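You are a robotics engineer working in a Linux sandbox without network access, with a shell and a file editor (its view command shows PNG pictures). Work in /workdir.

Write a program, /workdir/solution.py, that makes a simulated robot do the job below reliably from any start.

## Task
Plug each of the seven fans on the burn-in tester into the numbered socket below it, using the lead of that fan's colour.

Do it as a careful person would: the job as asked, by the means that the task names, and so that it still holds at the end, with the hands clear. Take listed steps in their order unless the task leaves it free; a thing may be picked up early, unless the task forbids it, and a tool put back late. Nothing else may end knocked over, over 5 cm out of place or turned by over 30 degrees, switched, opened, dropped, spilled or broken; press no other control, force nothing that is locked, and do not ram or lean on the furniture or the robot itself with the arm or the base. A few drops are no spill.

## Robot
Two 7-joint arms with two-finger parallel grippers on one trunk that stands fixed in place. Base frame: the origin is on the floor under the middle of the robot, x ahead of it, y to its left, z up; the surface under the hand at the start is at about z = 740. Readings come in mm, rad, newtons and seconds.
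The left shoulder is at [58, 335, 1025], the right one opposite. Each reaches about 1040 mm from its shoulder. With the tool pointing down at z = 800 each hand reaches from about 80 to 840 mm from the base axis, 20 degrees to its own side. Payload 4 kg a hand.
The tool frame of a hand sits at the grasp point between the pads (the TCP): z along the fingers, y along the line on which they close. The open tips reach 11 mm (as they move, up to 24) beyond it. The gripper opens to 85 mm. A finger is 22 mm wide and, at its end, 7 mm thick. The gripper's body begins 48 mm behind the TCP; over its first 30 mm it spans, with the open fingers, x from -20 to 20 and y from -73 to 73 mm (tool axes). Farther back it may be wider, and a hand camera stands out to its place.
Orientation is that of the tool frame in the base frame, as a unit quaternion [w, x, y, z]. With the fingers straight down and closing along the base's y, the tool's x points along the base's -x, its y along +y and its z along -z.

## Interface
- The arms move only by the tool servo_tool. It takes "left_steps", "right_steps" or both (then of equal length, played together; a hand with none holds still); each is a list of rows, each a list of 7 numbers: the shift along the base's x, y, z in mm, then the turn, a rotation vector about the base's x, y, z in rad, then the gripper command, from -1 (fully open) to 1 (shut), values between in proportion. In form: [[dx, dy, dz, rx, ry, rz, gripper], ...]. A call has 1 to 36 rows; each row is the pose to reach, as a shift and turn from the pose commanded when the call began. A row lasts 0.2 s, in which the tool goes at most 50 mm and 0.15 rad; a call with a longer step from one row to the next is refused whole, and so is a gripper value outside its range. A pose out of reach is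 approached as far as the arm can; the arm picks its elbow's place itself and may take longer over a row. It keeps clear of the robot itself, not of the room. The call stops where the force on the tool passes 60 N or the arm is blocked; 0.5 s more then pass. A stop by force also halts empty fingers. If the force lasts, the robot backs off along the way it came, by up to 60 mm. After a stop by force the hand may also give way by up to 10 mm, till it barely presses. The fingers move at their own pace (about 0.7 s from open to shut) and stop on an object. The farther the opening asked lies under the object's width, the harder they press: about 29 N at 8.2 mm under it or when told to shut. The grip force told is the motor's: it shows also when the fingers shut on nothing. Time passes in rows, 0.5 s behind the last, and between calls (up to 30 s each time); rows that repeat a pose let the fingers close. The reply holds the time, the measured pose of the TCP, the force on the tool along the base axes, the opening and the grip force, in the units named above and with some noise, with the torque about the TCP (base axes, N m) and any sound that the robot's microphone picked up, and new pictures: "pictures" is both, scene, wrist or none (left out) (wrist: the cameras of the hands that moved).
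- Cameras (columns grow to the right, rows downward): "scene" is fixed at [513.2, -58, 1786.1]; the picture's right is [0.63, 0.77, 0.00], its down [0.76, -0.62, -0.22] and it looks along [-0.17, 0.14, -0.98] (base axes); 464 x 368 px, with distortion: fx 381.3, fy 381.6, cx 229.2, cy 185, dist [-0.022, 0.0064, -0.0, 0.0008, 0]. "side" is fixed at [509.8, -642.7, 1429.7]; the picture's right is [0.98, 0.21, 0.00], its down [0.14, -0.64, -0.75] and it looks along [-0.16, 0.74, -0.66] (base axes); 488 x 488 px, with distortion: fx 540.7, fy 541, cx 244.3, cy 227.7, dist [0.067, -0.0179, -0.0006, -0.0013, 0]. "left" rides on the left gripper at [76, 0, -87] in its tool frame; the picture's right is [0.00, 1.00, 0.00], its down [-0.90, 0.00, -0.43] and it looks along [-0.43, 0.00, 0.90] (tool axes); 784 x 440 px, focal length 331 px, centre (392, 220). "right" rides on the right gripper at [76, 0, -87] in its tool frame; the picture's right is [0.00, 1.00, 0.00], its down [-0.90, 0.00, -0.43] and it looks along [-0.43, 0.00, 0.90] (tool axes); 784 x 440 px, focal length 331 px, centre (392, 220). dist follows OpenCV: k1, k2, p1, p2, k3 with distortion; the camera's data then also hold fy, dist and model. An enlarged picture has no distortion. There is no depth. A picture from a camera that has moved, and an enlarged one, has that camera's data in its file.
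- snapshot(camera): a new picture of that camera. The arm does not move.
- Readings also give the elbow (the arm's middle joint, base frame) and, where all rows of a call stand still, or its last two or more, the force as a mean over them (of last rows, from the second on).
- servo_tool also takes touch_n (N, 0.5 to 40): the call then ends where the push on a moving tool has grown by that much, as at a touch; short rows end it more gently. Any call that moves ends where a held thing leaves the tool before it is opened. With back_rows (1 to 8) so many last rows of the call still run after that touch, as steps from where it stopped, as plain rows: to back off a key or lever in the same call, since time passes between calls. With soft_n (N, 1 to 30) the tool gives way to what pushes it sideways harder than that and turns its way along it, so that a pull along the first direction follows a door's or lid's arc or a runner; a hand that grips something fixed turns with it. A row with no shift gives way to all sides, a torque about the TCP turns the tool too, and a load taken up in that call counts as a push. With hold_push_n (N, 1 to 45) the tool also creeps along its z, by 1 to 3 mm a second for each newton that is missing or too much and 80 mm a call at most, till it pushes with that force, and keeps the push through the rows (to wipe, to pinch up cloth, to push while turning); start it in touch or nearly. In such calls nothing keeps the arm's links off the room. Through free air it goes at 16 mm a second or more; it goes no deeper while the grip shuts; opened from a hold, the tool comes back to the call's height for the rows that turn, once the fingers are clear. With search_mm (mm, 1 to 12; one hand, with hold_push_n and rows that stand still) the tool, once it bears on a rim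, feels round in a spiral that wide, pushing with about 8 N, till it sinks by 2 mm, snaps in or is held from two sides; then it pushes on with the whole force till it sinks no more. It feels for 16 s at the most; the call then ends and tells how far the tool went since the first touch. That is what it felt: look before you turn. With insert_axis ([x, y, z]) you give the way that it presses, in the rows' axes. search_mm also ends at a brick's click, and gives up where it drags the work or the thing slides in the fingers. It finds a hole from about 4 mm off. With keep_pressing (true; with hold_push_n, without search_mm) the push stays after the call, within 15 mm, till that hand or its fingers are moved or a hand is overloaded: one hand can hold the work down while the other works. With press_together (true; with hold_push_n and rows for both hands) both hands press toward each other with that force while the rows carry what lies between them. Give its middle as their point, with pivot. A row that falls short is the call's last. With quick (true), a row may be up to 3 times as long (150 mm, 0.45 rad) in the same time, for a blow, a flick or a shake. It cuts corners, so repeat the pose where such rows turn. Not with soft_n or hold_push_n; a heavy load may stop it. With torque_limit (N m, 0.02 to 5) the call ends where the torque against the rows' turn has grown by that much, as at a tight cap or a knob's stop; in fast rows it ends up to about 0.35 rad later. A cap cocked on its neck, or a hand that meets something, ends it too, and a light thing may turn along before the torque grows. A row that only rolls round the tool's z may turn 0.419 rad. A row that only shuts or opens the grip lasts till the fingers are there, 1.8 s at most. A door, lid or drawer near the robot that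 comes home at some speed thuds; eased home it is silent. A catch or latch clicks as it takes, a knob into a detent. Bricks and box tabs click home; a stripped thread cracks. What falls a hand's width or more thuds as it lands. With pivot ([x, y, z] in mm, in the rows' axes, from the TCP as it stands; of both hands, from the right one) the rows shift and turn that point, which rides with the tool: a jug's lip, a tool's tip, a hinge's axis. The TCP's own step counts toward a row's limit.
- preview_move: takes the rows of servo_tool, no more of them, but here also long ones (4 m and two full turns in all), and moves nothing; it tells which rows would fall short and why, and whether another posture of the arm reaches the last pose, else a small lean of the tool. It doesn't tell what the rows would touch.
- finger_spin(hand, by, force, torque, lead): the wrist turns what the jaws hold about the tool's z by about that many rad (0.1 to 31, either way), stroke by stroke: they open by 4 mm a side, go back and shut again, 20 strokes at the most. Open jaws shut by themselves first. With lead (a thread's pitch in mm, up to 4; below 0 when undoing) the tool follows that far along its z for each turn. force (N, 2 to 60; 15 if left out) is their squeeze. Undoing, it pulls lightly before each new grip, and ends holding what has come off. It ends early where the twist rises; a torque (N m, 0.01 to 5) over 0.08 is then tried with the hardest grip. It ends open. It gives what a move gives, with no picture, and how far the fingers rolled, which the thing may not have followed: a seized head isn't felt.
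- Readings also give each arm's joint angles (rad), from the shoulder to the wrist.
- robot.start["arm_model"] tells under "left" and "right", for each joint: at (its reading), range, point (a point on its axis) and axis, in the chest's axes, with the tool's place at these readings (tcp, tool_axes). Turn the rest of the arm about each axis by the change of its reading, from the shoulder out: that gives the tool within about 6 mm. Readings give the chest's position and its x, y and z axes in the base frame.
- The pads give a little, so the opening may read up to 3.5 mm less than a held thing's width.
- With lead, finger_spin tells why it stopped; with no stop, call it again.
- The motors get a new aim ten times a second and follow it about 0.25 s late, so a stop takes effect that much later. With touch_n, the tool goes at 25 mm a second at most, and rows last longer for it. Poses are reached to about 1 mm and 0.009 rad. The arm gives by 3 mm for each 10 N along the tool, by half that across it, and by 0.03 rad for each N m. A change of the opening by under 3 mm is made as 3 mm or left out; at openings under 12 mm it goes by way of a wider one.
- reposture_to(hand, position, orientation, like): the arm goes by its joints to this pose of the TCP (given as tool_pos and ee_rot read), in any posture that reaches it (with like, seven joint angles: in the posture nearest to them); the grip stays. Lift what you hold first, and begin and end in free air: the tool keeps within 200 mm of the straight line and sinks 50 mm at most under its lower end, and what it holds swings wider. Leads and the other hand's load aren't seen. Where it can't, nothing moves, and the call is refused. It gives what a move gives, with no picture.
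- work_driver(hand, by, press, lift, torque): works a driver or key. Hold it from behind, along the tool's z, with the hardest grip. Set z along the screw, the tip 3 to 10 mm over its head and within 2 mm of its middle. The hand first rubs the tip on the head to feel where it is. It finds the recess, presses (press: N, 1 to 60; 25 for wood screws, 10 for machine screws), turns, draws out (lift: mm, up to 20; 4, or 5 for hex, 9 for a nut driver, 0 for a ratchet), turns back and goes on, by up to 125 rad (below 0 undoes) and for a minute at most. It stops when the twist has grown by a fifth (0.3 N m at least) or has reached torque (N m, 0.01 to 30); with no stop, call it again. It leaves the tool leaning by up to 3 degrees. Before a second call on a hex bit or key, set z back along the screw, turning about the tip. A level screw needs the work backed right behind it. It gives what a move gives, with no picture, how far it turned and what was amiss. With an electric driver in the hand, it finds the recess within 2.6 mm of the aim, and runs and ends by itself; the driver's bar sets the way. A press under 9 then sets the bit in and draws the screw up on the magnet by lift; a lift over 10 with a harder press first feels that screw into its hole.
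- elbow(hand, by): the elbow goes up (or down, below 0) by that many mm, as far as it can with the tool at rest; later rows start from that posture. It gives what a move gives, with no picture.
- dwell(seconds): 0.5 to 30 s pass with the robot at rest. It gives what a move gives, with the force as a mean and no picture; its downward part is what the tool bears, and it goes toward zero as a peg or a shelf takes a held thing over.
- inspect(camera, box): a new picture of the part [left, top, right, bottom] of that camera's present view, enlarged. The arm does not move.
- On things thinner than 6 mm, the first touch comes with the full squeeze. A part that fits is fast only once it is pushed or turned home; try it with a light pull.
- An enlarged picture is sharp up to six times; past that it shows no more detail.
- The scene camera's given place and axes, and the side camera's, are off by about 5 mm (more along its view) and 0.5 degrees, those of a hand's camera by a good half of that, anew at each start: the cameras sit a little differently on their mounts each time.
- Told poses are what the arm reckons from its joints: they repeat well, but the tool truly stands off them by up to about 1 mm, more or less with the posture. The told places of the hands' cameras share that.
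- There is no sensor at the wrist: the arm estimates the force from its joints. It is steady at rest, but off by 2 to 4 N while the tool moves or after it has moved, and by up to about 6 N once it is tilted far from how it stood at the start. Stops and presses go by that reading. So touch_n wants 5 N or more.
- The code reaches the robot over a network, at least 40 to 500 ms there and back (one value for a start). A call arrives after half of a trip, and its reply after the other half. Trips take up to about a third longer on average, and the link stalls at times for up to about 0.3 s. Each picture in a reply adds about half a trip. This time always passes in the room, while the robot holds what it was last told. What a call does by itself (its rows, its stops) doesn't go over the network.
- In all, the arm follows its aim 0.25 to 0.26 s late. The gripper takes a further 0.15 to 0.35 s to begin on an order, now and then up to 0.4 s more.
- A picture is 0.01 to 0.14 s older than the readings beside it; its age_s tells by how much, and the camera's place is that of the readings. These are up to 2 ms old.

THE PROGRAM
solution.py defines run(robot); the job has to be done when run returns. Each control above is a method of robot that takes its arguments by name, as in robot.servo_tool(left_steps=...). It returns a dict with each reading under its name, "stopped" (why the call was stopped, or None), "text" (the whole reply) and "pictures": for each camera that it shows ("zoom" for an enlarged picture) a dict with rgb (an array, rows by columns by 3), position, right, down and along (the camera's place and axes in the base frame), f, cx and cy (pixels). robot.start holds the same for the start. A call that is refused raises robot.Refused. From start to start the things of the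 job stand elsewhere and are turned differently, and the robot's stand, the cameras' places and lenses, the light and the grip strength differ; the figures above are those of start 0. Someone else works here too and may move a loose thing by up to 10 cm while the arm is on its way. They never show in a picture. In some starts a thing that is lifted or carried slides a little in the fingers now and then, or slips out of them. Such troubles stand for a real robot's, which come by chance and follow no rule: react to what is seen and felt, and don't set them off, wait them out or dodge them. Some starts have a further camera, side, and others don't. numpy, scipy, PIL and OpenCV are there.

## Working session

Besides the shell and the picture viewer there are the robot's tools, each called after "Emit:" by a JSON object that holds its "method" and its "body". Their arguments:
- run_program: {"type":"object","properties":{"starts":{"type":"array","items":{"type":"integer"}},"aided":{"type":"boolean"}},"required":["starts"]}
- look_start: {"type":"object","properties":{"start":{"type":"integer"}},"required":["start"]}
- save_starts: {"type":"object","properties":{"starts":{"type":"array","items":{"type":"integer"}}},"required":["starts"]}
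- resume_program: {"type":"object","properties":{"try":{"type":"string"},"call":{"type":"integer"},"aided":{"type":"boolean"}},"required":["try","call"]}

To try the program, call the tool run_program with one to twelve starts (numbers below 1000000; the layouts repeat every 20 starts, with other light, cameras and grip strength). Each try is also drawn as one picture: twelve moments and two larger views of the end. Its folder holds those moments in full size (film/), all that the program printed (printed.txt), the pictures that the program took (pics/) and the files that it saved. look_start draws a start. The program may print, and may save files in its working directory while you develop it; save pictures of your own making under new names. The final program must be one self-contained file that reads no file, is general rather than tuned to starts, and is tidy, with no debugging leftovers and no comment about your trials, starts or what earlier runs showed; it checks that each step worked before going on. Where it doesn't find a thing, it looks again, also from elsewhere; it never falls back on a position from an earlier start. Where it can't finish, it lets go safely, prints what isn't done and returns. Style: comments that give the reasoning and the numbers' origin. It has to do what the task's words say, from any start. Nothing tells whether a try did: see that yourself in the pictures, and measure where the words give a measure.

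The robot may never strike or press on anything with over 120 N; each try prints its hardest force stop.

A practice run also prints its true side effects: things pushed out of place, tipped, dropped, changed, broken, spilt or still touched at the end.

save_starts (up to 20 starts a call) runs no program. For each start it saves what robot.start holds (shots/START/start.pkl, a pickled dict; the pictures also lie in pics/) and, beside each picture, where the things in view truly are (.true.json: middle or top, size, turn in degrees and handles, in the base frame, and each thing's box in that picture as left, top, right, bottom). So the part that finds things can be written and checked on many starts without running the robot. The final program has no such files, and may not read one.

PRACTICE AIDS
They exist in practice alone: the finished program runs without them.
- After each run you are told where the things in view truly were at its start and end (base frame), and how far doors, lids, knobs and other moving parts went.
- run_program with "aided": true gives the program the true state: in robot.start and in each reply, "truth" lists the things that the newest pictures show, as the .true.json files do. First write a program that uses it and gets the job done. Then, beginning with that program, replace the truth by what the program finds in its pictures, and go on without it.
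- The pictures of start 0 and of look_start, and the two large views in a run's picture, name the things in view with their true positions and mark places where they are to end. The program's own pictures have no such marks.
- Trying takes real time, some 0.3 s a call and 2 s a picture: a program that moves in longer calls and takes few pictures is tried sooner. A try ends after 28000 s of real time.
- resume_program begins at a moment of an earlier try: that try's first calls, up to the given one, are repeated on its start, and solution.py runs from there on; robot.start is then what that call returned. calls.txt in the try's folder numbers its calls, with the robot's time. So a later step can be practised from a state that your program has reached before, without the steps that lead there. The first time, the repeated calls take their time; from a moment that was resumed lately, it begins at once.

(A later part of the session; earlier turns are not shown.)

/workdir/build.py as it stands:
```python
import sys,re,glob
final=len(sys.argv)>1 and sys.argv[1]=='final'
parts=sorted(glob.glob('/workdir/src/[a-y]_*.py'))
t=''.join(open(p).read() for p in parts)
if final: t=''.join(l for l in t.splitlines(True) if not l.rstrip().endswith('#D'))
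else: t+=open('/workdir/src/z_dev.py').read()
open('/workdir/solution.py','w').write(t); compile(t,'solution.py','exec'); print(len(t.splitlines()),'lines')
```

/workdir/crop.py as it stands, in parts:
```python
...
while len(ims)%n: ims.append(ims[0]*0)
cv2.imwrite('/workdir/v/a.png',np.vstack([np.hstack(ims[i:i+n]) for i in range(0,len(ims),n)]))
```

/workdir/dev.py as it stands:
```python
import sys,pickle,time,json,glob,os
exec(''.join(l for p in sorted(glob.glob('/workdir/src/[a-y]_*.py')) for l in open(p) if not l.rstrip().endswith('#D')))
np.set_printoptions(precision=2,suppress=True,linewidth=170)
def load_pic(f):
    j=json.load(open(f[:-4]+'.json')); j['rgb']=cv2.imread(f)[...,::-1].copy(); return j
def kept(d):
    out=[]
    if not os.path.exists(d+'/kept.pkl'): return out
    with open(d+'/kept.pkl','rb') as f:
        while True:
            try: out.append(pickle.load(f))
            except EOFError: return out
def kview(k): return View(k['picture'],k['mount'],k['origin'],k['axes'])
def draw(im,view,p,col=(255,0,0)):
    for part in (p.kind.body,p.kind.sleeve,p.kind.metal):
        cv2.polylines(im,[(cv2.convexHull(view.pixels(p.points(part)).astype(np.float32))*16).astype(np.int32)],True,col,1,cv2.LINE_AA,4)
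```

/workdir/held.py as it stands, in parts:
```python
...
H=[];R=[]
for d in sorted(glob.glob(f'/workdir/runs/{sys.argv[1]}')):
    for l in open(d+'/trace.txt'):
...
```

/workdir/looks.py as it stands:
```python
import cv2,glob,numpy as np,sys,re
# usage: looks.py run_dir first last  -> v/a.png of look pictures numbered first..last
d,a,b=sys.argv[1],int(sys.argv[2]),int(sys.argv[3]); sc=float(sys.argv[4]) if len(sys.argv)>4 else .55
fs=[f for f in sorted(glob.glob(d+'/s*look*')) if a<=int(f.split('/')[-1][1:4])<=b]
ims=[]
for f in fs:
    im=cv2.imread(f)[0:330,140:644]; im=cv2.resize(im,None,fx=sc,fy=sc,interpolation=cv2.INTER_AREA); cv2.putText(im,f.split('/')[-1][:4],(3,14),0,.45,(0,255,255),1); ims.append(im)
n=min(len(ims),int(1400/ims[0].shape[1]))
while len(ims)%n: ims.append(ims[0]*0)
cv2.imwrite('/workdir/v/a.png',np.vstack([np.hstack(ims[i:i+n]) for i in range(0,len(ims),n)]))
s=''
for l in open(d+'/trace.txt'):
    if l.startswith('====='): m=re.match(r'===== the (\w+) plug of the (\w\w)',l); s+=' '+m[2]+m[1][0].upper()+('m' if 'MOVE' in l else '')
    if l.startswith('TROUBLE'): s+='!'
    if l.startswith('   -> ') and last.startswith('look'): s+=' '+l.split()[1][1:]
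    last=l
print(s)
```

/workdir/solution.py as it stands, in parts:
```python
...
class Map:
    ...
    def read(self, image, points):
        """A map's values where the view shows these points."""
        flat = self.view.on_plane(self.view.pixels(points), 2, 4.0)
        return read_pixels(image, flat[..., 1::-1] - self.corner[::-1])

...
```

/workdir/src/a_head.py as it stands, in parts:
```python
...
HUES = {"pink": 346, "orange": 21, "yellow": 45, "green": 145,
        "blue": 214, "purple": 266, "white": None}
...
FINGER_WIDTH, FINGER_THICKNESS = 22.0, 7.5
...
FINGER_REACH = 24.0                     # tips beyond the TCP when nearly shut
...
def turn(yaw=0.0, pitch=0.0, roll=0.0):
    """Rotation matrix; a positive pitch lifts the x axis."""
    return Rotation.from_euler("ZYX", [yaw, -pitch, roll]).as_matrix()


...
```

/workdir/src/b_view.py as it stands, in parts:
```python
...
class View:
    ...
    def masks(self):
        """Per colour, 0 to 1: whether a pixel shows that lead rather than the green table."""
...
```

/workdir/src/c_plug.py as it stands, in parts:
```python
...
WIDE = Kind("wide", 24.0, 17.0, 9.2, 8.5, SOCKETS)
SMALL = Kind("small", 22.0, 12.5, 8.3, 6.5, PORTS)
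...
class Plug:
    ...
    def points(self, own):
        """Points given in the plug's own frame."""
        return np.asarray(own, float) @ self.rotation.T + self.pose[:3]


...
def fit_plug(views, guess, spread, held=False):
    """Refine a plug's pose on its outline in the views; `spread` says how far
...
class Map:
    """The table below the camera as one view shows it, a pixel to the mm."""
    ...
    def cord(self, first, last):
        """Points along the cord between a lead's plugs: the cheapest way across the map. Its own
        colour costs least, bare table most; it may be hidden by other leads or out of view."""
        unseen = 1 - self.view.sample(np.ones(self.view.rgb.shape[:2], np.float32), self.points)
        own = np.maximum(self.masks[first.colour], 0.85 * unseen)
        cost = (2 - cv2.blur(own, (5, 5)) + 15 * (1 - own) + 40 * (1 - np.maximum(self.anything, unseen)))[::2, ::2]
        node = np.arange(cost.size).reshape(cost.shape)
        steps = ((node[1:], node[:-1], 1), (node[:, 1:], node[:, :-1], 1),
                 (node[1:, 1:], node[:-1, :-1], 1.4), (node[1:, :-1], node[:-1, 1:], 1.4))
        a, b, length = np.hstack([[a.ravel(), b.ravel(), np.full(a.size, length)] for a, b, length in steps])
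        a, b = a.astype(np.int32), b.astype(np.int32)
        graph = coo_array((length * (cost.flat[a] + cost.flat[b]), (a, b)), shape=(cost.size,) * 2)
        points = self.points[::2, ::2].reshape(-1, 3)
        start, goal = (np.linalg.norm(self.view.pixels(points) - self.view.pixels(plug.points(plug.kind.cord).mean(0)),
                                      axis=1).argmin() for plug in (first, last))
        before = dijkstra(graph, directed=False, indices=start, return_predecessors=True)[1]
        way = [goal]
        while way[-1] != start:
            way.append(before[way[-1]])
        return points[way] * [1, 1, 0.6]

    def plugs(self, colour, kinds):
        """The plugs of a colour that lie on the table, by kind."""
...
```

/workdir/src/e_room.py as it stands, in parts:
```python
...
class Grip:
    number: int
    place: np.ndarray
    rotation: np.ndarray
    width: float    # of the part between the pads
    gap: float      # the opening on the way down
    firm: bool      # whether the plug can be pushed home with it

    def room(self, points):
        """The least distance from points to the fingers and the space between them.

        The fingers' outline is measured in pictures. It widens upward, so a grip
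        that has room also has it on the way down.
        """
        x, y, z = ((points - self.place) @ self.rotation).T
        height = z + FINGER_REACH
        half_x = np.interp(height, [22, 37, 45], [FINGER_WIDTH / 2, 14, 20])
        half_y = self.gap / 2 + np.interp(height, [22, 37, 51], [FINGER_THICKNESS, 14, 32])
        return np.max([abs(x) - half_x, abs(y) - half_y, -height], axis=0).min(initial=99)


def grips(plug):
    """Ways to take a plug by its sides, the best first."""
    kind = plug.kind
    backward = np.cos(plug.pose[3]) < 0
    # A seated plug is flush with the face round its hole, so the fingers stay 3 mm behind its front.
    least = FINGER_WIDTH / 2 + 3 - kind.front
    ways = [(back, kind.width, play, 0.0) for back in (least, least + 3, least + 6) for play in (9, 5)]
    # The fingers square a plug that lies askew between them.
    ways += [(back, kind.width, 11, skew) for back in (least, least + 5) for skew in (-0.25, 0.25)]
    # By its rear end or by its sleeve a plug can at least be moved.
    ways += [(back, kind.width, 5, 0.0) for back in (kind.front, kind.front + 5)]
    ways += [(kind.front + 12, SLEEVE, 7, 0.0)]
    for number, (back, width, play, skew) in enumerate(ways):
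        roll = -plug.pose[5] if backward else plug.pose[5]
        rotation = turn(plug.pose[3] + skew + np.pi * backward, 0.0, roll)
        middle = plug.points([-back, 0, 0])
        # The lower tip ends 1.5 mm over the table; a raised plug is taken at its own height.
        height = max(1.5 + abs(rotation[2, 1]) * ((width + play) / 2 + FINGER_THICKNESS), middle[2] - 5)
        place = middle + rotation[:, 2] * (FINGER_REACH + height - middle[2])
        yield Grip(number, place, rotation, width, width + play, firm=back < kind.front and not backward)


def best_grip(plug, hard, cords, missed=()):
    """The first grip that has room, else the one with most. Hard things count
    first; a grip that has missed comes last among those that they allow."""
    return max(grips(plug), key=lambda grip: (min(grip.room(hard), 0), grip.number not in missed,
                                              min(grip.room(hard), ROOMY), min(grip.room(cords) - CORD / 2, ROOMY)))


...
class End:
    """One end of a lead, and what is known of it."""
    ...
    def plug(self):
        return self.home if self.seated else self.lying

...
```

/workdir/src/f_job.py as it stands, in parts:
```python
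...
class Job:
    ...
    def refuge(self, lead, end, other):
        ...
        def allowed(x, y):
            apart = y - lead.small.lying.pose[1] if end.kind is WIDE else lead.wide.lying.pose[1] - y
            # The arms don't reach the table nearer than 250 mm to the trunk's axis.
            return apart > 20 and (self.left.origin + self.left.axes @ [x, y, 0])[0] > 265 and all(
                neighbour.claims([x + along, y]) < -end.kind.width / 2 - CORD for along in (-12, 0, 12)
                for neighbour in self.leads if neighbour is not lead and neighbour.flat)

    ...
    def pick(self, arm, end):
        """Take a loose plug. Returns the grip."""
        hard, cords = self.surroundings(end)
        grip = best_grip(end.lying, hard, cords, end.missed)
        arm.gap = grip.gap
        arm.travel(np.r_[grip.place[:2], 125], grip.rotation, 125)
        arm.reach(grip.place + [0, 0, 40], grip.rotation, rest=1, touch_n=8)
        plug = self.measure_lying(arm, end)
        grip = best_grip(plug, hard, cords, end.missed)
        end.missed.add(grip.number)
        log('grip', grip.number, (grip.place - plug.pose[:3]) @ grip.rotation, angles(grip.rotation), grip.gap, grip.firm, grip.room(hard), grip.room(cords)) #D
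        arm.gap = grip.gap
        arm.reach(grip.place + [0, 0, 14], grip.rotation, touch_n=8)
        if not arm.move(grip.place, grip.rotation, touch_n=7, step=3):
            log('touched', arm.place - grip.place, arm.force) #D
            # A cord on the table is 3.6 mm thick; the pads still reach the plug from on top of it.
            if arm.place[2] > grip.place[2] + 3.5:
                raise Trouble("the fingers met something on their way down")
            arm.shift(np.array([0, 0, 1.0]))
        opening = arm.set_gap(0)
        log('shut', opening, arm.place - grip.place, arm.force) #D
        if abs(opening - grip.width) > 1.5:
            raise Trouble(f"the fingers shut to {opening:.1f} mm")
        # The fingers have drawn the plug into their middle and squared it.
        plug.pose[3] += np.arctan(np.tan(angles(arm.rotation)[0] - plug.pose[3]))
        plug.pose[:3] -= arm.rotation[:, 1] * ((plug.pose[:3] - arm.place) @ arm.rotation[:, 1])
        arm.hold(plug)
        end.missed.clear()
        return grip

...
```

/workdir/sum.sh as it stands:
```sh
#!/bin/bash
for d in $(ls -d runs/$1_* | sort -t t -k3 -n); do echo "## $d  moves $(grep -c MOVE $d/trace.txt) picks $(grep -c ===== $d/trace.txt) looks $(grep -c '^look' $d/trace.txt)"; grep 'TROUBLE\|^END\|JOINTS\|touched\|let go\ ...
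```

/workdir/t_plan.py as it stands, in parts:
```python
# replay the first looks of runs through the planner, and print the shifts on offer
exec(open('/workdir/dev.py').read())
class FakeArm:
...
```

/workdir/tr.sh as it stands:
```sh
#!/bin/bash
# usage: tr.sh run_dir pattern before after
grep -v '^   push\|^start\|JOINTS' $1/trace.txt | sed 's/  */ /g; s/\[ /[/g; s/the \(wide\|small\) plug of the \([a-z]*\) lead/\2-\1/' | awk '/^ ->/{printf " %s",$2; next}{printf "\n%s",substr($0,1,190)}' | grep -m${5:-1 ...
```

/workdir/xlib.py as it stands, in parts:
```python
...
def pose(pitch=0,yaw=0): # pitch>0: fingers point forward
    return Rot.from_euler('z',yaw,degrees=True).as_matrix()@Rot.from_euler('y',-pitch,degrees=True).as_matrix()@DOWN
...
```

Emit:
{"method": "run_program", "body": {"starts": [1,4,5,6,9,14,13,17]}}

```text
start 1: the program ran to its end; ended at 840 s after 508 calls; force stops 0; side effects: none; picture: runs/022_start1/film.png
truly, at the start (base frame, mm): test lead middle [295.0, 238.0, 743.0]; wide plug middle [375.0, 239.0, 744.0], turned -106.0 degrees; small plug middle [360.0, 193.0, 745.0], turned -108.0 degrees; test lead middle [356.0, 188.0, 742.0]; wide plug middle [434.0, 202.0, 744.0], turned -95.0 degrees; small plug middle [430.0, 162.0, 744.0], turned -94.0 degrees; test lead middle [321.0, 61.0, 742.0]; wide plug middle [395.0, 88.0, 744.0], turned -84.0 degrees; small plug middle [399.0, 48.0, 744.0], turned -84.0 degrees; test lead middle [363.0, -26.0, 742.0]; wide plug middle [438.0, -3.0, 744.0], turned -88.0 degrees; small plug middle [439.0, -43.0, 744.0], turned -88.0 degrees; test lead middle [306.0, -105.0, 742.0]; wide plug middle [381.0, -80.0, 744.0], turned -86.0 degrees; small plug middle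 [384.0, -119.0, 744.0], turned -86.0 degrees; test lead middle [351.0, -175.0, 742.0]
truly, at the end (base frame, mm): test lead middle [430.0, 203.0, 798.0]; wide plug middle [474.0, 240.0, 770.0], turned -90.0 degrees; small plug middle [524.0, 200.0, 822.0], turned -90.0 degrees; test lead middle [430.0, 122.0, 798.0]; wide plug middle [474.0, 160.0, 770.0], turned -90.0 degrees; small plug middle [524.0, 120.0, 822.0], turned -90.0 degrees; test lead middle [429.0, 42.0, 797.0]; wide plug middle [474.0, 80.0, 770.0], turned -90.0 degrees; small plug middle [524.0, 40.0, 822.0], turned -90.0 degrees; test lead middle [430.0, -38.0, 797.0]; wide plug middle [474.0, 0.0, 770.0], turned -90.0 degrees; small plug middle [524.0, -40.0, 822.0], turned -90.0 degrees; test lead middle [429.0, -117.0, 797.0]; wide plug middle [474.0, -80.0, 770.0], turned -90.0 degrees; small plug middle [524.0, -120.0, 822.0], turned -90.0 degrees; test lead middle [430.0, -198.0, 798.0]

start 4: the program ran to its end; ended at 761 s after 435 calls; force stops 0; side effects: none; picture: runs/022_start4/film.png
truly, at the start (base frame, mm): test lead middle [322.0, 401.0, 742.0]; wide plug middle [401.0, 396.0, 744.0], turned -109.0 degrees; small plug middle [387.0, 358.0, 744.0], turned -109.0 degrees; test lead middle [283.0, 247.0, 742.0]; wide plug middle [361.0, 261.0, 744.0], turned -95.0 degrees; small plug middle [357.0, 221.0, 744.0], turned -95.0 degrees; test lead middle [319.0, 170.0, 742.0]; wide plug middle [397.0, 185.0, 744.0], turned -93.0 degrees; small plug middle [394.0, 146.0, 744.0], turned -93.0 degrees; test lead middle [317.0, 50.0, 742.0]; wide plug middle [377.0, 95.0, 744.0], turned -60.0 degrees; small plug middle [397.0, 60.0, 744.0], turned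 -60.0 degrees; test lead middle [290.0, -5.0, 743.0]; wide plug middle [363.0, 14.0, 744.0], turned -85.0 degrees; small plug middle [366.0, -26.0, 744.0], turned -85.0 degrees; test lead middle [222.0, -41.0, 742.0]
truly, at the end (base frame, mm): test lead middle [380.0, 302.0, 798.0]; wide plug middle [424.0, 340.0, 770.0], turned -90.0 degrees; small plug middle [474.0, 300.0, 822.0], turned -90.0 degrees; test lead middle [380.0, 222.0, 798.0]; wide plug middle [424.0, 260.0, 770.0], turned -90.0 degrees; small plug middle [474.0, 220.0, 822.0], turned -90.0 degrees; test lead middle [379.0, 142.0, 797.0]; wide plug middle [424.0, 180.0, 770.0], turned -90.0 degrees; small plug middle [474.0, 140.0, 822.0], turned -90.0 degrees; test lead middle [377.0, 72.0, 799.0]; wide plug middle [424.0, 100.0, 770.0], turned -90.0 degrees; small plug middle [474.0, 60.0, 822.0], turned -90.0 degrees; test lead middle [377.0, -9.0, 797.0]; wide plug middle [424.0, 20.0, 770.0], turned -90.0 degrees; small plug middle [474.0, -20.0, 822.0], turned -90.0 degrees; test lead middle [380.0, -97.0, 798.0]

start 5: the program ran to its end; ended at 767 s after 461 calls; force stops 0; side effects: none; picture: runs/022_start5/film.png
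truly, at the start (base frame, mm): test lead middle [365.0, 226.0, 742.0]; wide plug middle [441.0, 244.0, 744.0], turned -92.0 degrees; small plug middle [440.0, 204.0, 744.0], turned -92.0 degrees; test lead middle [310.0, 92.0, 742.0]; wide plug middle [388.0, 106.0, 744.0], turned -95.0 degrees; small plug middle [384.0, 67.0, 744.0], turned -95.0 degrees; test lead middle [411.0, 69.0, 742.0]; wide plug middle [489.0, 82.0, 744.0], turned -95.0 degrees; small plug middle [485.0, 42.0, 744.0], turned -95.0 degrees; test lead middle [390.0, -24.0, 742.0]; wide plug middle [466.0, -1.0, 744.0], turned -89.0 degrees; small plug middle [467.0, -41.0, 744.0], turned -89.0 degrees; test lead middle [391.0, -108.0, 742.0]; wide plug middle [467.0, -84.0, 744.0], turned -87.0 degrees; small plug middle [469.0, -124.0, 744.0], turned -87.0 degrees; test lead middle [396.0, -177.0, 742.0]
truly, at the end (base frame, mm): test lead middle [480.0, 202.0, 797.0]; wide plug middle [524.0, 240.0, 770.0], turned -90.0 degrees; small plug middle [574.0, 200.0, 822.0], turned -90.0 degrees; test lead middle [480.0, 122.0, 798.0]; wide plug middle [524.0, 160.0, 770.0], turned -90.0 degrees; small plug middle [574.0, 120.0, 822.0], turned -90.0 degrees; test lead middle [479.0, 42.0, 797.0]; wide plug middle [524.0, 80.0, 770.0], turned -90.0 degrees; small plug middle [574.0, 40.0, 822.0], turned -90.0 degrees; test lead middle [480.0, -37.0, 798.0]; wide plug middle [524.0, 0.0, 770.0], turned -90.0 degrees; small plug middle [574.0, -40.0, 822.0], turned -90.0 degrees; test lead middle [480.0, -117.0, 797.0]; wide plug middle [524.0, -80.0, 770.0], turned -90.0 degrees; small plug middle [574.0, -120.0, 822.0], turned -90.0 degrees; test lead middle [480.0, -197.0, 798.0]
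Trouble with the pink lead: the fingers shut to 0.0 mm.

start 6: the program ran to its end; ended at 881 s after 488 calls; force stops 0; side effects: none; picture: runs/022_start6/film.png
truly, at the start (base frame, mm): test lead middle [331.0, 259.0, 742.0]; wide plug middle [405.0, 288.0, 744.0], turned -84.0 degrees; small plug middle [409.0, 249.0, 744.0], turned -84.0 degrees; test lead middle [357.0, 167.0, 742.0]; wide plug middle [426.0, 206.0, 744.0], turned -76.0 degrees; small plug middle [436.0, 167.0, 744.0], turned -76.0 degrees; test lead middle [423.0, 102.0, 742.0]; wide plug middle [494.0, 138.0, 744.0], turned -78.0 degrees; small plug middle [502.0, 99.0, 744.0], turned -78.0 degrees; test lead middle [354.0, 43.0, 743.0]; wide plug middle [430.0, 63.0, 744.0], turned -91.0 degrees; small plug middle [430.0, 22.0, 745.0], turned -91.0 degrees; test lead middle [425.0, 26.0, 742.0]; wide plug middle [501.0, 47.0, 744.0], turned -89.0 degrees; small plug middle [501.0, 7.0, 744.0], turned -89.0 degrees; test lead middle [396.0, -166.0, 742.0]
truly, at the end (base frame, mm): test lead middle [480.0, 252.0, 798.0]; wide plug middle [524.0, 290.0, 770.0], turned -90.0 degrees; small plug middle [574.0, 250.0, 822.0], turned -90.0 degrees; test lead middle [480.0, 172.0, 797.0]; wide plug middle [524.0, 210.0, 770.0], turned -90.0 degrees; small plug middle [574.0, 170.0, 822.0], turned -90.0 degrees; test lead middle [480.0, 92.0, 795.0]; wide plug middle [524.0, 130.0, 770.0], turned -90.0 degrees; small plug middle [574.0, 90.0, 821.0], turned -90.0 degrees; test lead middle [480.0, 13.0, 797.0]; wide plug middle [524.0, 50.0, 770.0], turned -90.0 degrees; small plug middle [574.0, 10.0, 822.0], turned -90.0 degrees; test lead middle [479.0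, -67.0, 797.0]; wide plug middle [524.0, -30.0, 770.0], turned -90.0 degrees; small plug middle [574.0, -70.0, 822.0], turned -90.0 degrees; test lead middle [480.0, -148.0, 798.0]

start 9: the program ran to its end; ended at 826 s after 472 calls; force stops 0; side effects: none; picture: runs/022_start9/film.png
truly, at the start (base frame, mm): test lead middle [379.0, 298.0, 742.0]; wide plug middle [445.0, 345.0, 744.0], turned -69.0 degrees; small plug middle [455.0, 305.0, 744.0], turned -69.0 degrees; test lead middle [348.0, 245.0, 743.0]; wide plug middle [426.0, 241.0, 745.0], turned -108.0 degrees; small plug middle [415.0, 207.0, 744.0], turned -104.0 degrees; test lead middle [442.0, 200.0, 742.0]; wide plug middle [495.0, 262.0, 744.0], turned -81.0 degrees; small plug middle [501.0, 222.0, 744.0], turned -81.0 degrees; test lead middle [394.0, 79.0, 742.0]; wide plug middle [471.0, 96.0, 744.0], turned -93.0 degrees; small plug middle [469.0, 56.0, 744.0], turned -93.0 degrees; test lead middle [421.0, -2.0, 742.0]; wide plug middle [499.0, 13.0, 744.0], turned -94.0 degrees; small plug middle [496.0, -27.0, 744.0], turned -93.0 degrees; test lead middle [355.0, -73.0, 742.0]
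truly, at the end (base frame, mm): test lead middle [480.0, 302.0, 797.0]; wide plug middle [524.0, 340.0, 770.0], turned -90.0 degrees; small plug middle [574.0, 300.0, 822.0], turned -90.0 degrees; test lead middle [480.0, 222.0, 797.0]; wide plug middle [524.0, 260.0, 770.0], turned -90.0 degrees; small plug middle [574.0, 220.0, 822.0], turned -90.0 degrees; test lead middle [497.0, 122.0, 796.0]; wide plug middle [524.0, 180.0, 770.0], turned -90.0 degrees; small plug middle [574.0, 140.0, 822.0], turned -90.0 degrees; test lead middle [480.0, 62.0, 797.0]; wide plug middle [524.0, 100.0, 770.0], turned -90.0 degrees; small plug middle [574.0, 60.0, 822.0], turned -90.0 degrees; test lead middle [479.0, -17.0, 797.0]; wide plug middle [524.0, 20.0, 770.0], turned -90.0 degrees; small plug middle [574.0, -20.0, 822.0], turned -90.0 degrees; test lead middle [480.0, -98.0, 798.0]

start 14: the program ran to its end; ended at 840 s after 534 calls; force stops 0; side effects: none; picture: runs/022_start14/film.png
truly, at the start (base frame, mm): test lead middle [288.0, 398.0, 742.0]; wide plug middle [366.0, 389.0, 744.0], turned -112.0 degrees; small plug middle [351.0, 352.0, 744.0], turned -112.0 degrees; test lead middle [362.0, 318.0, 742.0]; wide plug middle [442.0, 322.0, 744.0], turned -105.0 degrees; small plug middle [431.0, 284.0, 744.0], turned -105.0 degrees; test lead middle [342.0, 226.0, 742.0]; wide plug middle [419.0, 241.0, 744.0], turned -93.0 degrees; small plug middle [417.0, 201.0, 744.0], turned -93.0 degrees; test lead middle [331.0, 131.0, 742.0]; wide plug middle [407.0, 150.0, 744.0], turned -91.0 degrees; small plug middle [406.0, 110.0, 744.0], turned -91.0 degrees; test lead middle [304.0, 37.0, 742.0]; wide plug middle [374.0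, 73.0, 744.0], turned -77.0 degrees; small plug middle [382.0, 34.0, 744.0], turned -77.0 degrees; test lead middle [343.0, -32.0, 742.0]
truly, at the end (base frame, mm): test lead middle [430.0, 352.0, 797.0]; wide plug middle [474.0, 390.0, 770.0], turned -90.0 degrees; small plug middle [524.0, 350.0, 822.0], turned -90.0 degrees; test lead middle [431.0, 270.0, 797.0]; wide plug middle [474.0, 310.0, 770.0], turned -90.0 degrees; small plug middle [524.0, 270.0, 822.0], turned -90.0 degrees; test lead middle [429.0, 193.0, 797.0]; wide plug middle [474.0, 230.0, 770.0], turned -90.0 degrees; small plug middle [524.0, 190.0, 822.0], turned -90.0 degrees; test lead middle [430.0, 112.0, 797.0]; wide plug middle [474.0, 150.0, 770.0], turned -90.0 degrees; small plug middle [524.0, 110.0, 822.0], turned -90.0 degrees; test lead middle [430.0, 32.0, 797.0]; wide plug middle [474.0, 70.0, 770.0], turned -90.0 degrees; small plug middle [524.0, 30.0, 822.0], turned -90.0 degrees; test lead middle [428.0, -38.0, 797.0]

start 13: the program ran to its end; ended at 1096 s after 541 calls; force stops 0; side effects: none; picture: runs/022_start13/film.png
truly, at the start (base frame, mm): test lead middle [412.0, 372.0, 742.0]; wide plug middle [490.0, 359.0, 744.0], turned -115.0 degrees; small plug middle [473.0, 323.0, 744.0], turned -115.0 degrees; test lead middle [461.0, 292.0, 742.0]; wide plug middle [539.0, 301.0, 744.0], turned -98.0 degrees; small plug middle [533.0, 262.0, 744.0], turned -98.0 degrees; test lead middle [464.0, 185.0, 742.0]; wide plug middle [540.0, 203.0, 744.0], turned -91.0 degrees; small plug middle [540.0, 163.0, 744.0], turned -91.0 degrees; test lead middle [407.0, 95.0, 742.0]; wide plug middle [482.0, 120.0, 744.0], turned -87.0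 degrees; small plug middle [484.0, 80.0, 744.0], turned -87.0 degrees; test lead middle [442.0, 9.0, 742.0]; wide plug middle [516.0, 35.0, 744.0], turned -85.0 degrees; small plug middle [519.0, -5.0, 744.0], turned -85.0 degrees; test lead middle [452.0, -93.0, 742.0]
truly, at the end (base frame, mm): test lead middle [530.0, 302.0, 798.0]; wide plug middle [574.0, 340.0, 770.0], turned -90.0 degrees; small plug middle [624.0, 300.0, 822.0], turned -90.0 degrees; test lead middle [530.0, 222.0, 798.0]; wide plug middle [574.0, 260.0, 770.0], turned -90.0 degrees; small plug middle [624.0, 220.0, 822.0], turned -90.0 degrees; test lead middle [529.0, 142.0, 797.0]; wide plug middle [574.0, 180.0, 770.0], turned -90.0 degrees; small plug middle [624.0, 140.0, 822.0], turned -90.0 degrees; test lead middle [530.0, 62.0, 797.0]; wide plug middle [574.0, 100.0, 770.0], turned -90.0 degrees; small plug middle [624.0, 60.0, 822.0], turned -90.0 degrees; test lead middle [529.0, -17.0, 797.0]; wide plug middle [574.0, 20.0, 770.0], turned -90.0 degrees; small plug middle [624.0, -20.0, 822.0], turned -90.0 degrees; test lead middle [527.0, -84.0, 802.0]

start 17: the program ran to its end; ended at 857 s after 488 calls; force stops 0; side effects: none; picture: runs/022_start17/film.png
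truly, at the start (base frame, mm): test lead middle [429.0, 340.0, 742.0]; wide plug middle [507.0, 336.0, 744.0], turned -108.0 degrees; small plug middle [494.0, 298.0, 744.0], turned -108.0 degrees; test lead middle [418.0, 156.0, 742.0]; wide plug middle [473.0, 212.0, 744.0], turned -60.0 degrees; small plug middle [494.0, 178.0, 744.0], turned -59.0 degrees; test lead middle [398.0, 131.0, 744.0]; wide plug middle [476.0, 129.0, 745.0], turned -106.0 degrees; small plug middle [465.0, 90.0, 744.0], turned -109.0 degrees; test lead middle [385.0, 14.0, 742.0]; wide plug middle [458.0, 42.0, 744.0], turned -84.0 degrees; small plug middle [462.0, 2.0, 744.0], turned -84.0 degrees; test lead middle [421.0, -41.0, 742.0]; wide plug middle [499.0, -35.0, 744.0], turned -100.0 degrees; small plug middle [492.0, -74.0, 744.0], turned -100.0 degrees; test lead middle [361.0, -133.0, 742.0]
truly, at the end (base frame, mm): test lead middle [480.0, 252.0, 797.0]; wide plug middle [524.0, 290.0, 770.0], turned -90.0 degrees; small plug middle [574.0, 250.0, 822.0], turned -90.0 degrees; test lead middle [480.0, 172.0, 797.0]; wide plug middle [524.0, 210.0, 770.0], turned -90.0 degrees; small plug middle [574.0, 170.0, 822.0], turned -90.0 degrees; test lead middle [479.0, 92.0, 798.0]; wide plug middle [524.0, 130.0, 770.0], turned -90.0 degrees; small plug middle [574.0, 90.0, 822.0], turned -90.0 degrees; test lead middle [480.0, 12.0, 797.0]; wide plug middle [524.0, 50.0, 770.0], turned -90.0 degrees; small plug middle [574.0, 10.0, 822.0], turned -90.0 degrees; test lead middle [479.0, -67.0, 797.0]; wide plug middle [524.0, -30.0, 770.0], turned -90.0 degrees; small plug middle [574.0, -70.0, 822.0], turned -90.0 degrees; test lead middle [480.0, -148.0, 798.0]
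```

```bash
cd /workdir && cp solution.py best_022.py && ./sum.sh 022 6; cat > fin.py <<'E'
exec(open('/workdir/dev.py').read())
# usage: fin.py 'NNN_*' -> strip of the final check views per run (plane x=0..), v/a.png
ims=[]
for d in sorted(glob.glob('/workdir/runs/'+sys.argv[1]),key=lambda d:int(d.split('start')[1])):
    ks={k['number']:k for t,k in kept(d) if t=='check'}
    if len(ks)<7: print(d,'no check'); continue
    row=np.hstack([ks[n]['picture']['rgb'][20:300,392-75:392+75,::-1] for n in range(6,-1,-1)]).copy()
    row=cv2.resize(row,None,fx=.66,fy=.66,interpolation=cv2.INTER_AREA)
    cv2.putText(row,d.split('start')[1],(3,20),0,.6,(0,255,255),2); ims.append(row)
if len(ims)%2: ims.append(ims[0]*0)
cv2.imwrite('/workdir/v/a.png',np.vstack([np.hstack(ims[i:i+2]) for i in range(0,len(ims),2)]))
E
python fin.py '022_*'
```

```text
## runs/022_start1  moves 14 picks 28 looks 44
      1 END [] 840.3
## runs/022_start4  moves 9 picks 23 looks 32
      1 END [] 760.8
## runs/022_start5  moves 11 picks 25 looks 34
      1 TROUBLE pink-small the fingers shut to 0.0 mm None
      1 END [] 766.5
## runs/022_start6  moves 13 picks 27 looks 38
      1  JOINTS left [450.1 429.7 1009.9] [-0.7 0.32 -0.6 1.66 -2.95 -1.22 0.06]
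      1 END [] 881.1
## runs/022_start9  moves 12 picks 26 looks 37
      1 END [] 826.0
## runs/022_start13  moves 16 picks 32 looks 41
      1 END [] 1095.6
## runs/022_start14  moves 14 picks 31 looks 42
      1 END [] 840.1
## runs/022_start17  moves 11 picks 27 looks 37
      1 END [] 856.5
```

View /workdir/v/a.png

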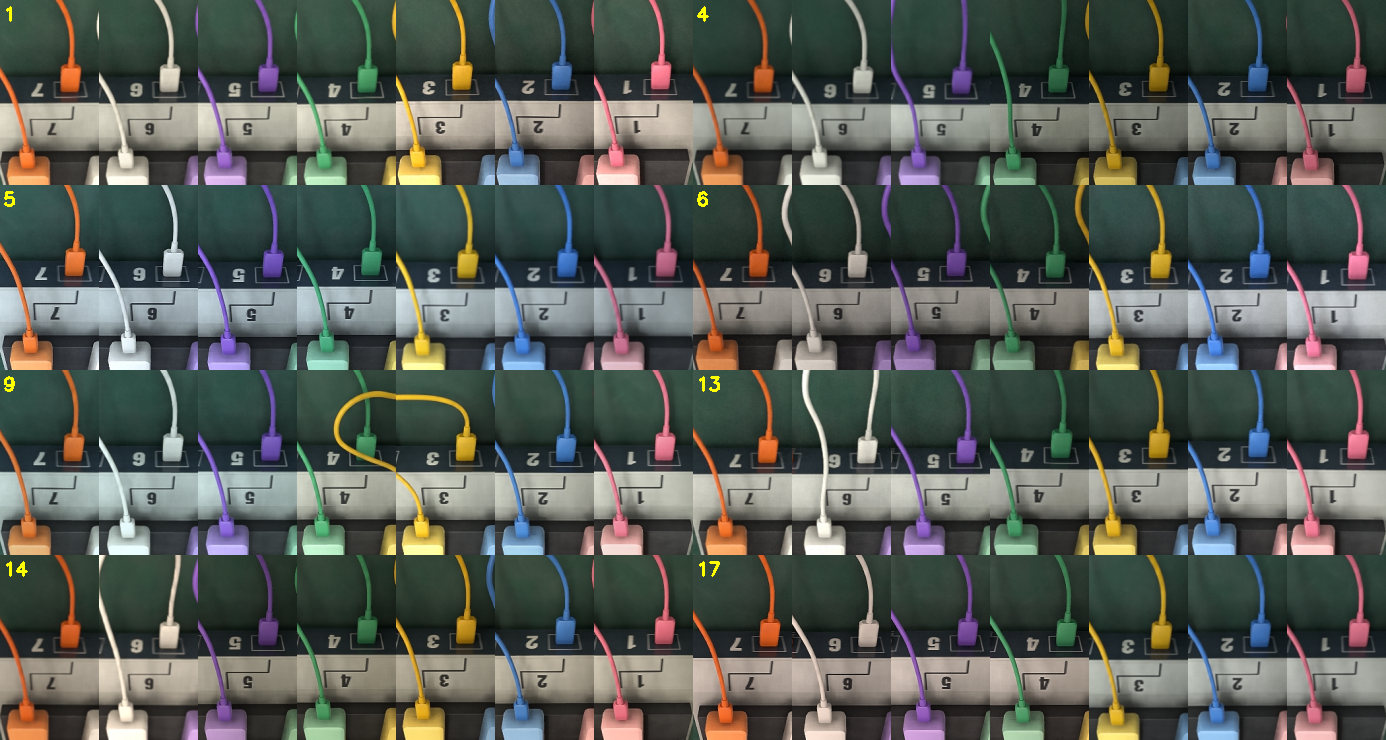

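```bash
cd /workdir && ./tr.sh runs/022_start5 'TROUBLE' 5 5 1 | cut -c1-170; for s in 13 14 17; do python looks.py runs/022_start$s 1 1 ; grep -B4 '^grip \(1[0-9]\|[1-9]\) ' runs/022_start$s/trace.txt | grep '^grip\|=====' | sed 's/  */ /g; s/the \(wide\|small\) plug of the \([a-z]*\) lead/\2-\1/g' | paste - - | cut -c1-150; done
```

```text
look left -94.13 223.66 piW(-94,4,-2,q1.00) piS(-95,4,-3,q0.99) blW(-147,-55,-6,q0.68) s004
===== pink-small MOVE0 left 71.4
hover 1.0 [-94.89 203.79 4.61 -0.04 0.02 -0.01]  s005
grip 12 [-22.99 0.01 21.07] [-0.04 -0. -0.01] 12.6 False 17.63 -0.72
shut 0.0 [0.29 -0.69 2.21] [0.7 0.1 4.3]
TROUBLE pink-small the fingers shut to 0.0 mm None
look right -90 -22.03 blW(-147,-53,-4,q0.96) blS(-150,-52,-5,q0.99) yeW(-46,2,-5,q1.00) yeS(-49,3,-5,q1.00) grW(-69,-1,1,q1.00) grS(-68,-1,1,q1.00) puW(-69,-4,2,q1.00) pu
===== green-small MOVE0 right 92.2
hover 1.0 [-68.37 -41.27 4.06 0.02 0.01 -0.01]  s007
grip 0 [-3. 0. 21.59] [0.02 -0. -0.01] 21.5 True 13.39 8.64
shut 12.4 [0.36 -0.24 0.26] [-1. 1.4 1.6]
 001 002 003 004 blSm 006 blWm 008 blSm 010 011 piSm 013 piWm 015 016 yeSm 018 yeWm 020 021 blSm 023 024 grSm 026 grWm 028 grSm 030 031 puSm 033 puWm 035 036 orSm 038 orWm 040 orSm 042 orW 045 whW 048 puW 050 puW 052 puW 055 grW 058 yeW 061 blW 064 piW 067 piS 070 blS 073 yeS 076 grS 079 puS 082 whS 085 orS
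===== blue-small MOVE0 left 128.3	grip 3 [-6. -0. 21.3] [-0.2 -0. 0.01] 17.5 True 1.62 3.76
===== yellow-wide MOVE0 left 232.4	grip 6 [-1.94 -0.5 21.06] [-0.26 -0. 0.02] 28.0 True 3.37 9.6
===== orange-wide MOVE0 right 449.2	grip 9 [-6.78 1.74 21.02] [ 0.08 0. -0.02] 28.0 True 29.14 -0.65
===== purple-wide right 572.2	grip 11 [-17. -0.01 20.92] [0.01 0. 0.02] 22.0 False 11.8 -0.62
===== purple-wide right 596.7	grip 11 [-16.99 -0.01 20.94] [ 0. -0. 0.02] 22.0 False 11.72 -0.66
===== purple-wide right 622.3	grip 8 [-6.78 -1.73 20.99] [-0.25 -0. 0.01] 28.0 True 6.19 -0.64
 001 002 003 004 piWm 006 007 blSm 009 blWm 011 012 piSm 014 015 yeWm 017 yeSm 019 020 grSm 022 023 puSm 025 puWm 027 puSm 029 030 orSm 032 orWm 034 orSm 036 037 whSm 039 040 orW 043 whW 046 puW 048 puW 050 puW 052 puW 055 grW 058 yeW 061 blW 064 piW 067 piS 070 blS 073 yeS 076 grS 079 puS 082 whS 085 orS
===== purple-small MOVE0 left 214.5	grip 12 [-23. 0. 21.45] [ 0.22 -0. -0.01] 12.6 False 17.66 -0.78
===== purple-small MOVE0 left 254.8	grip 9 [-7.75 1.98 21.62] [ 0.25 -0. -0.02] 23.5 True 8.46 -0.6
===== orange-small MOVE0 right 280.9	grip 8 [-7.75 -1.98 21.7 ] [-0.1 -0. 0.03] 23.5 True 9.91 0.11
===== purple-wide left 424.4	grip 11 [-17. -0. 20.9] [-0.01 -0. 0. ] 22.0 False 11.25 -0.86
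===== purple-wide left 442.8	grip 11 [-17. -0. 20.97] [-0. -0. 0.01] 22.0 False 10.82 -0.7
===== purple-wide left 460.4	grip 11 [-17. -0. 21.] [-0.02 -0. 0.01] 22.0 False 11.1 -0.71
===== purple-wide left 478.3	grip 6 [-1.94 -0.49 20.88] [-0.26 0. -0. ] 28.0 True 5.32 -0.89
 001 002 003 004 piSm 006 piWm 008 009 yeSm 011 012 grSm 014 015 puSm 017 018 whSm 020 whWm 022 whSm 024 025 orWm 027 orSm 029 orW 032 whW 035 puW 037 038 grSm 040 041 puW 044 grW 047 yeW 050 blW 053 piW 056 piS 059 blS 061 blS 064 yeS 067 grS 070 puS 073 whS 076 orS
===== purple-wide right 368.4	grip 11 [-17. -0. 20.91] [-0.18 -0. 0. ] 22.0 False 6.77 -0.88
===== blue-small left 608.2	grip 11 [-16. 0. 21.36] [ 0.02 -0. -0.02] 17.5 False 6.19 -0.64
```

```bash
cd /workdir && python - <<'E'
import cv2,numpy as np
fs=['022_start5/s004','022_start14/s046','022_start17/s035','022_start17/s059','022_start13/s048','022_start13/s038']
ims=[cv2.resize(cv2.imread(f'runs/{f}_look.jpg')[0:270,270:520],None,fx=1.7,fy=1.7) for f in fs]
cv2.imwrite('v/a.png',np.vstack([np.hstack(ims[:3]),np.hstack(ims[3:])]))
E
```

```text
(no output)
```

View /workdir/v/a.png

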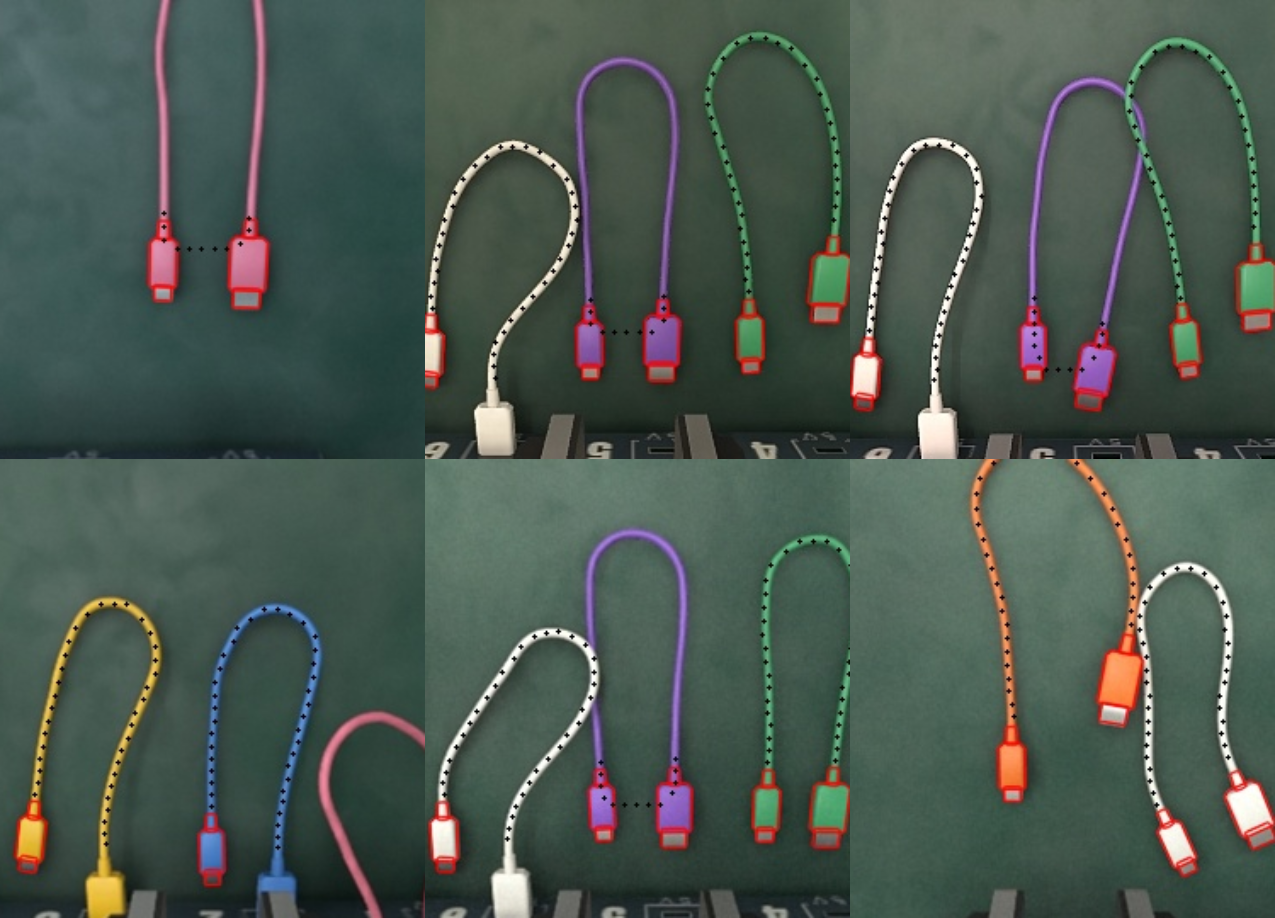

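```bash
cd /workdir && python - <<'E'
p='src/c_plug.py'; s=open(p).read()
s=s.replace('''        own = np.maximum(self.masks[first.colour], 0.85 * unseen)
        cost = (2 - cv2.blur(own, (5, 5)) + 15 * (1 - own) + 40 * (1 - np.maximum(self.anything, unseen)))[::2, ::2]
''','''        own = cv2.blur(self.masks[first.colour], (3, 3))
        cost = np.select([own > 0.05, unseen > 0.5, cv2.blur(self.anything, (3, 3)) > 0.05],
                         [2 - own, 3, 15], 100)[::2, ::2]
''')
s=s.replace('''        return points[way] * [1, 1, 0.6]
''','''        return points[way[3:-3]] * [1, 1, 0.6]     # the first 6 mm go between the fingers anyway
''')
open(p,'w').write(s)
p='src/e_room.py'; s=open(p).read()
a=s.index('    ways = [(back, kind.width, play, 0.0)'); b=s.index('def best_grip')
s=s[:a]+'''    ways = [(back, play, 0.0) for back in (least, least + 3, least + 6) for play in (9, 5)]
    # The fingers square a plug that lies askew between them.
    ways += [(back, 11, skew) for back in (least, least + 5) for skew in (-0.25, 0.25)]
    # By its rear end a plug can at least be moved.
    ways += [(back, 5, 0.0) for back in (kind.front, kind.front + 5)]
    for number, (back, play, skew) in enumerate(ways):
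        roll = -plug.pose[5] if backward else plug.pose[5]
        rotation = turn(plug.pose[3] + skew + np.pi * backward, 0.0, roll)
        middle = plug.points([-back, 0, 0])
        # The lower tip ends 1.5 mm over the table; a raised plug is taken at its own height.
        height = max(1.5 + abs(rotation[2, 1]) * ((kind.width + play) / 2 + FINGER_THICKNESS), middle[2] - 5)
        place = middle + rotation[:, 2] * (FINGER_REACH + height - middle[2])
        yield Grip(number, place, rotation, kind.width + play, firm=back < kind.front and not backward)


'''+s[b:]
s=s.replace('''    width: float    # of the part between the pads
''','')
open(p,'w').write(s)
p='src/f_job.py'; s=open(p).read()
s=s.replace('grip.width','end.kind.width')
open(p,'w').write(s)
E
cat > t_cord.py <<'E'
exec(open('/workdir/dev.py').read())
from multiprocessing import Pool
COL='pink blue yellow green purple white orange'.split()
def one(d):
    out=[]
    for n,k in enumerate([k for t,k in kept(d) if t=='over'][::3]):
        v=kview(k); homes={(c,kd.name):End(i,c,kd).home for i,c in enumerate(COL) for kd in (WIDE,SMALL)}
        m=Map(v,[homes[s] for s in k['seated']])
        for c in COL:
            kinds=[kd for kd in (WIDE,SMALL) if (c,kd.name) not in k['seated']]
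            f=m.plugs(c,kinds) if kinds else {}
            if f and len(f)==len(kinds):
                p=m.cord(*[f.get(kd) or homes[c,kd.name] for kd in (WIDE,SMALL)])
                out.append((np.linalg.norm(np.diff(p,axis=0),axis=1).sum(),d,n*3,c,len(kinds),min(q.pose[0] for q in f.values())))
    return out
R=sum(Pool(8).map(one,sorted(glob.glob('runs/'+sys.argv[1]))),[])
L=np.array([r[0] for r in R]); print(len(L),np.percentile(L,[0,1,5,50,95,100]))
for r in sorted(R)[:12]: print(r)
E
python build.py; time python t_cord.py '022_*'
```

```text
1186 lines
249 [ 71.31  98.66 169.81 223.28 237.48 240.31]
(np.float64(71.31370849898477), 'runs/022_start14', 18, 'orange', 2, np.float64(-153.64411902186305))
(np.float64(80.97056274847714), 'runs/022_start14', 0, 'orange', 2, np.float64(-153.3464207855338))
(np.float64(90.22539674441617), 'runs/022_start9', 3, 'yellow', 2, np.float64(-40.19578512882917))
(np.float64(107.79898987322333), 'runs/022_start14', 15, 'orange', 2, np.float64(-153.29211237619413))
(np.float64(108.76955262170046), 'runs/022_start4', 9, 'white', 2, np.float64(-145.89404491789497))
(np.float64(111.94112549695427), 'runs/022_start4', 0, 'white', 2, np.float64(-145.74589385318498))
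(np.float64(116.2842712474619), 'runs/022_start13', 0, 'orange', 2, np.float64(-139.27439103805133))
(np.float64(120.76955262170046), 'runs/022_start1', 21, 'pink', 2, np.float64(-173.99818743486094))
(np.float64(128.76955262170046), 'runs/022_start1', 24, 'pink', 2, np.float64(-174.07228522005713))
(np.float64(142.22539674441617), 'runs/022_start6', 18, 'green', 2, np.float64(-168.21238834773976))
(np.float64(160.08326112068522), 'runs/022_start9', 6, 'blue', 2, np.float64(-119.1627748214162))
(np.float64(160.97056274847716), 'runs/022_start13', 12, 'green', 2, np.float64(-104.02411014794585))
real	0m37.701s
user	1m12.745s
sys	0m1.565s
```

```bash
cd /workdir && cat > t_chk.py <<'E'
exec(open('/workdir/dev.py').read())
R=[];ims=[]
for d in sorted(glob.glob('runs/02[1-9]_*')):
    for t,k in kept(d):
        if t!='checkzoom': continue
        v=kview(k); kd=WIDE if k['kind']=='wide' else SMALL
        e=End(k['number'],k['colour'],kd)
        res=[]
        for back in (0,):
            g=Plug(e.colour,kd,e.home.pose-[back,0,0,0,0,0])
            p=fit_plug([v],g,[3,1,0.3,0.02,0.02,0.02])
        R.append((d[5:],k['colour'],k['kind'],k['seated'],p.quality,*(p.pose-e.home.pose)[:3]))
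        if d.endswith('022_start5') or (d.endswith('021_start6') and k['colour'] in('purple','white')):
            im=v.rgb[...,::-1].copy(); draw(im,v,p,(0,0,255)); ims.append(cv2.resize(im,(230,230),interpolation=cv2.INTER_AREA))
for kd in ('wide','small'):
    for c in HUES:
        V=np.array([r[4:] for r in R if r[1]==c and r[2]==kd and r[4]>0.2]); print(kd,c,len(V),'q min %.2f med %.2f'%(V[:,0].min(),np.median(V[:,0])),'dx',np.percentile(V[:,1],[0,50,100]))
for r in R:
    if r[4]<=0.2 or not r[3]: print(r)
cv2.imwrite('v/a.png',np.vstack([np.hstack(ims[i:i+6]) for i in range(0,18,6)]))
E
python t_chk.py
```

```text
wide pink 16 q min 1.00 med 1.00 dx [-0.38 -0.11  0.48]
wide orange 16 q min 1.00 med 1.00 dx [-0.55 -0.12  0.56]
wide yellow 16 q min 1.00 med 1.00 dx [-0.59 -0.05  0.26]
wide green 16 q min 0.84 med 1.00 dx [-0.76  0.06  0.45]
wide blue 16 q min 1.00 med 1.00 dx [-0.43 -0.01  0.43]
wide purple 15 q min 1.00 med 1.00 dx [-0.36 -0.06  0.4 ]
wide white 16 q min 1.00 med 1.00 dx [-0.23 -0.04  0.28]
small pink 16 q min 0.62 med 0.99 dx [-0.14  0.41  1.25]
small orange 16 q min 0.49 med 0.65 dx [-0.14  0.35  1.02]
small yellow 15 q min 0.59 med 0.96 dx [-0.78  0.24  0.77]
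small green 16 q min 0.94 med 0.99 dx [-0.3   0.44  0.86]
small blue 16 q min 0.93 med 0.99 dx [-0.25  0.24  1.09]
small purple 15 q min 0.99 med 1.00 dx [-0.01  0.28  0.81]
small white 16 q min 0.97 med 1.00 dx [-0.01  0.28  0.75]
('021_start6', 'purple', 'wide', True, np.float64(0.136986301369863), np.float64(-1.4669531020763706), np.float64(0.8735508834004548), np.float64(-0.0011561876420742578))
('021_start6', 'purple', 'small', False, np.float64(0.0), np.float64(0.0), np.float64(0.0), np.float64(0.0))
('021_start9', 'yellow', 'small', False, np.float64(0.0), np.float64(0.0), np.float64(0.0), np.float64(0.0))
```

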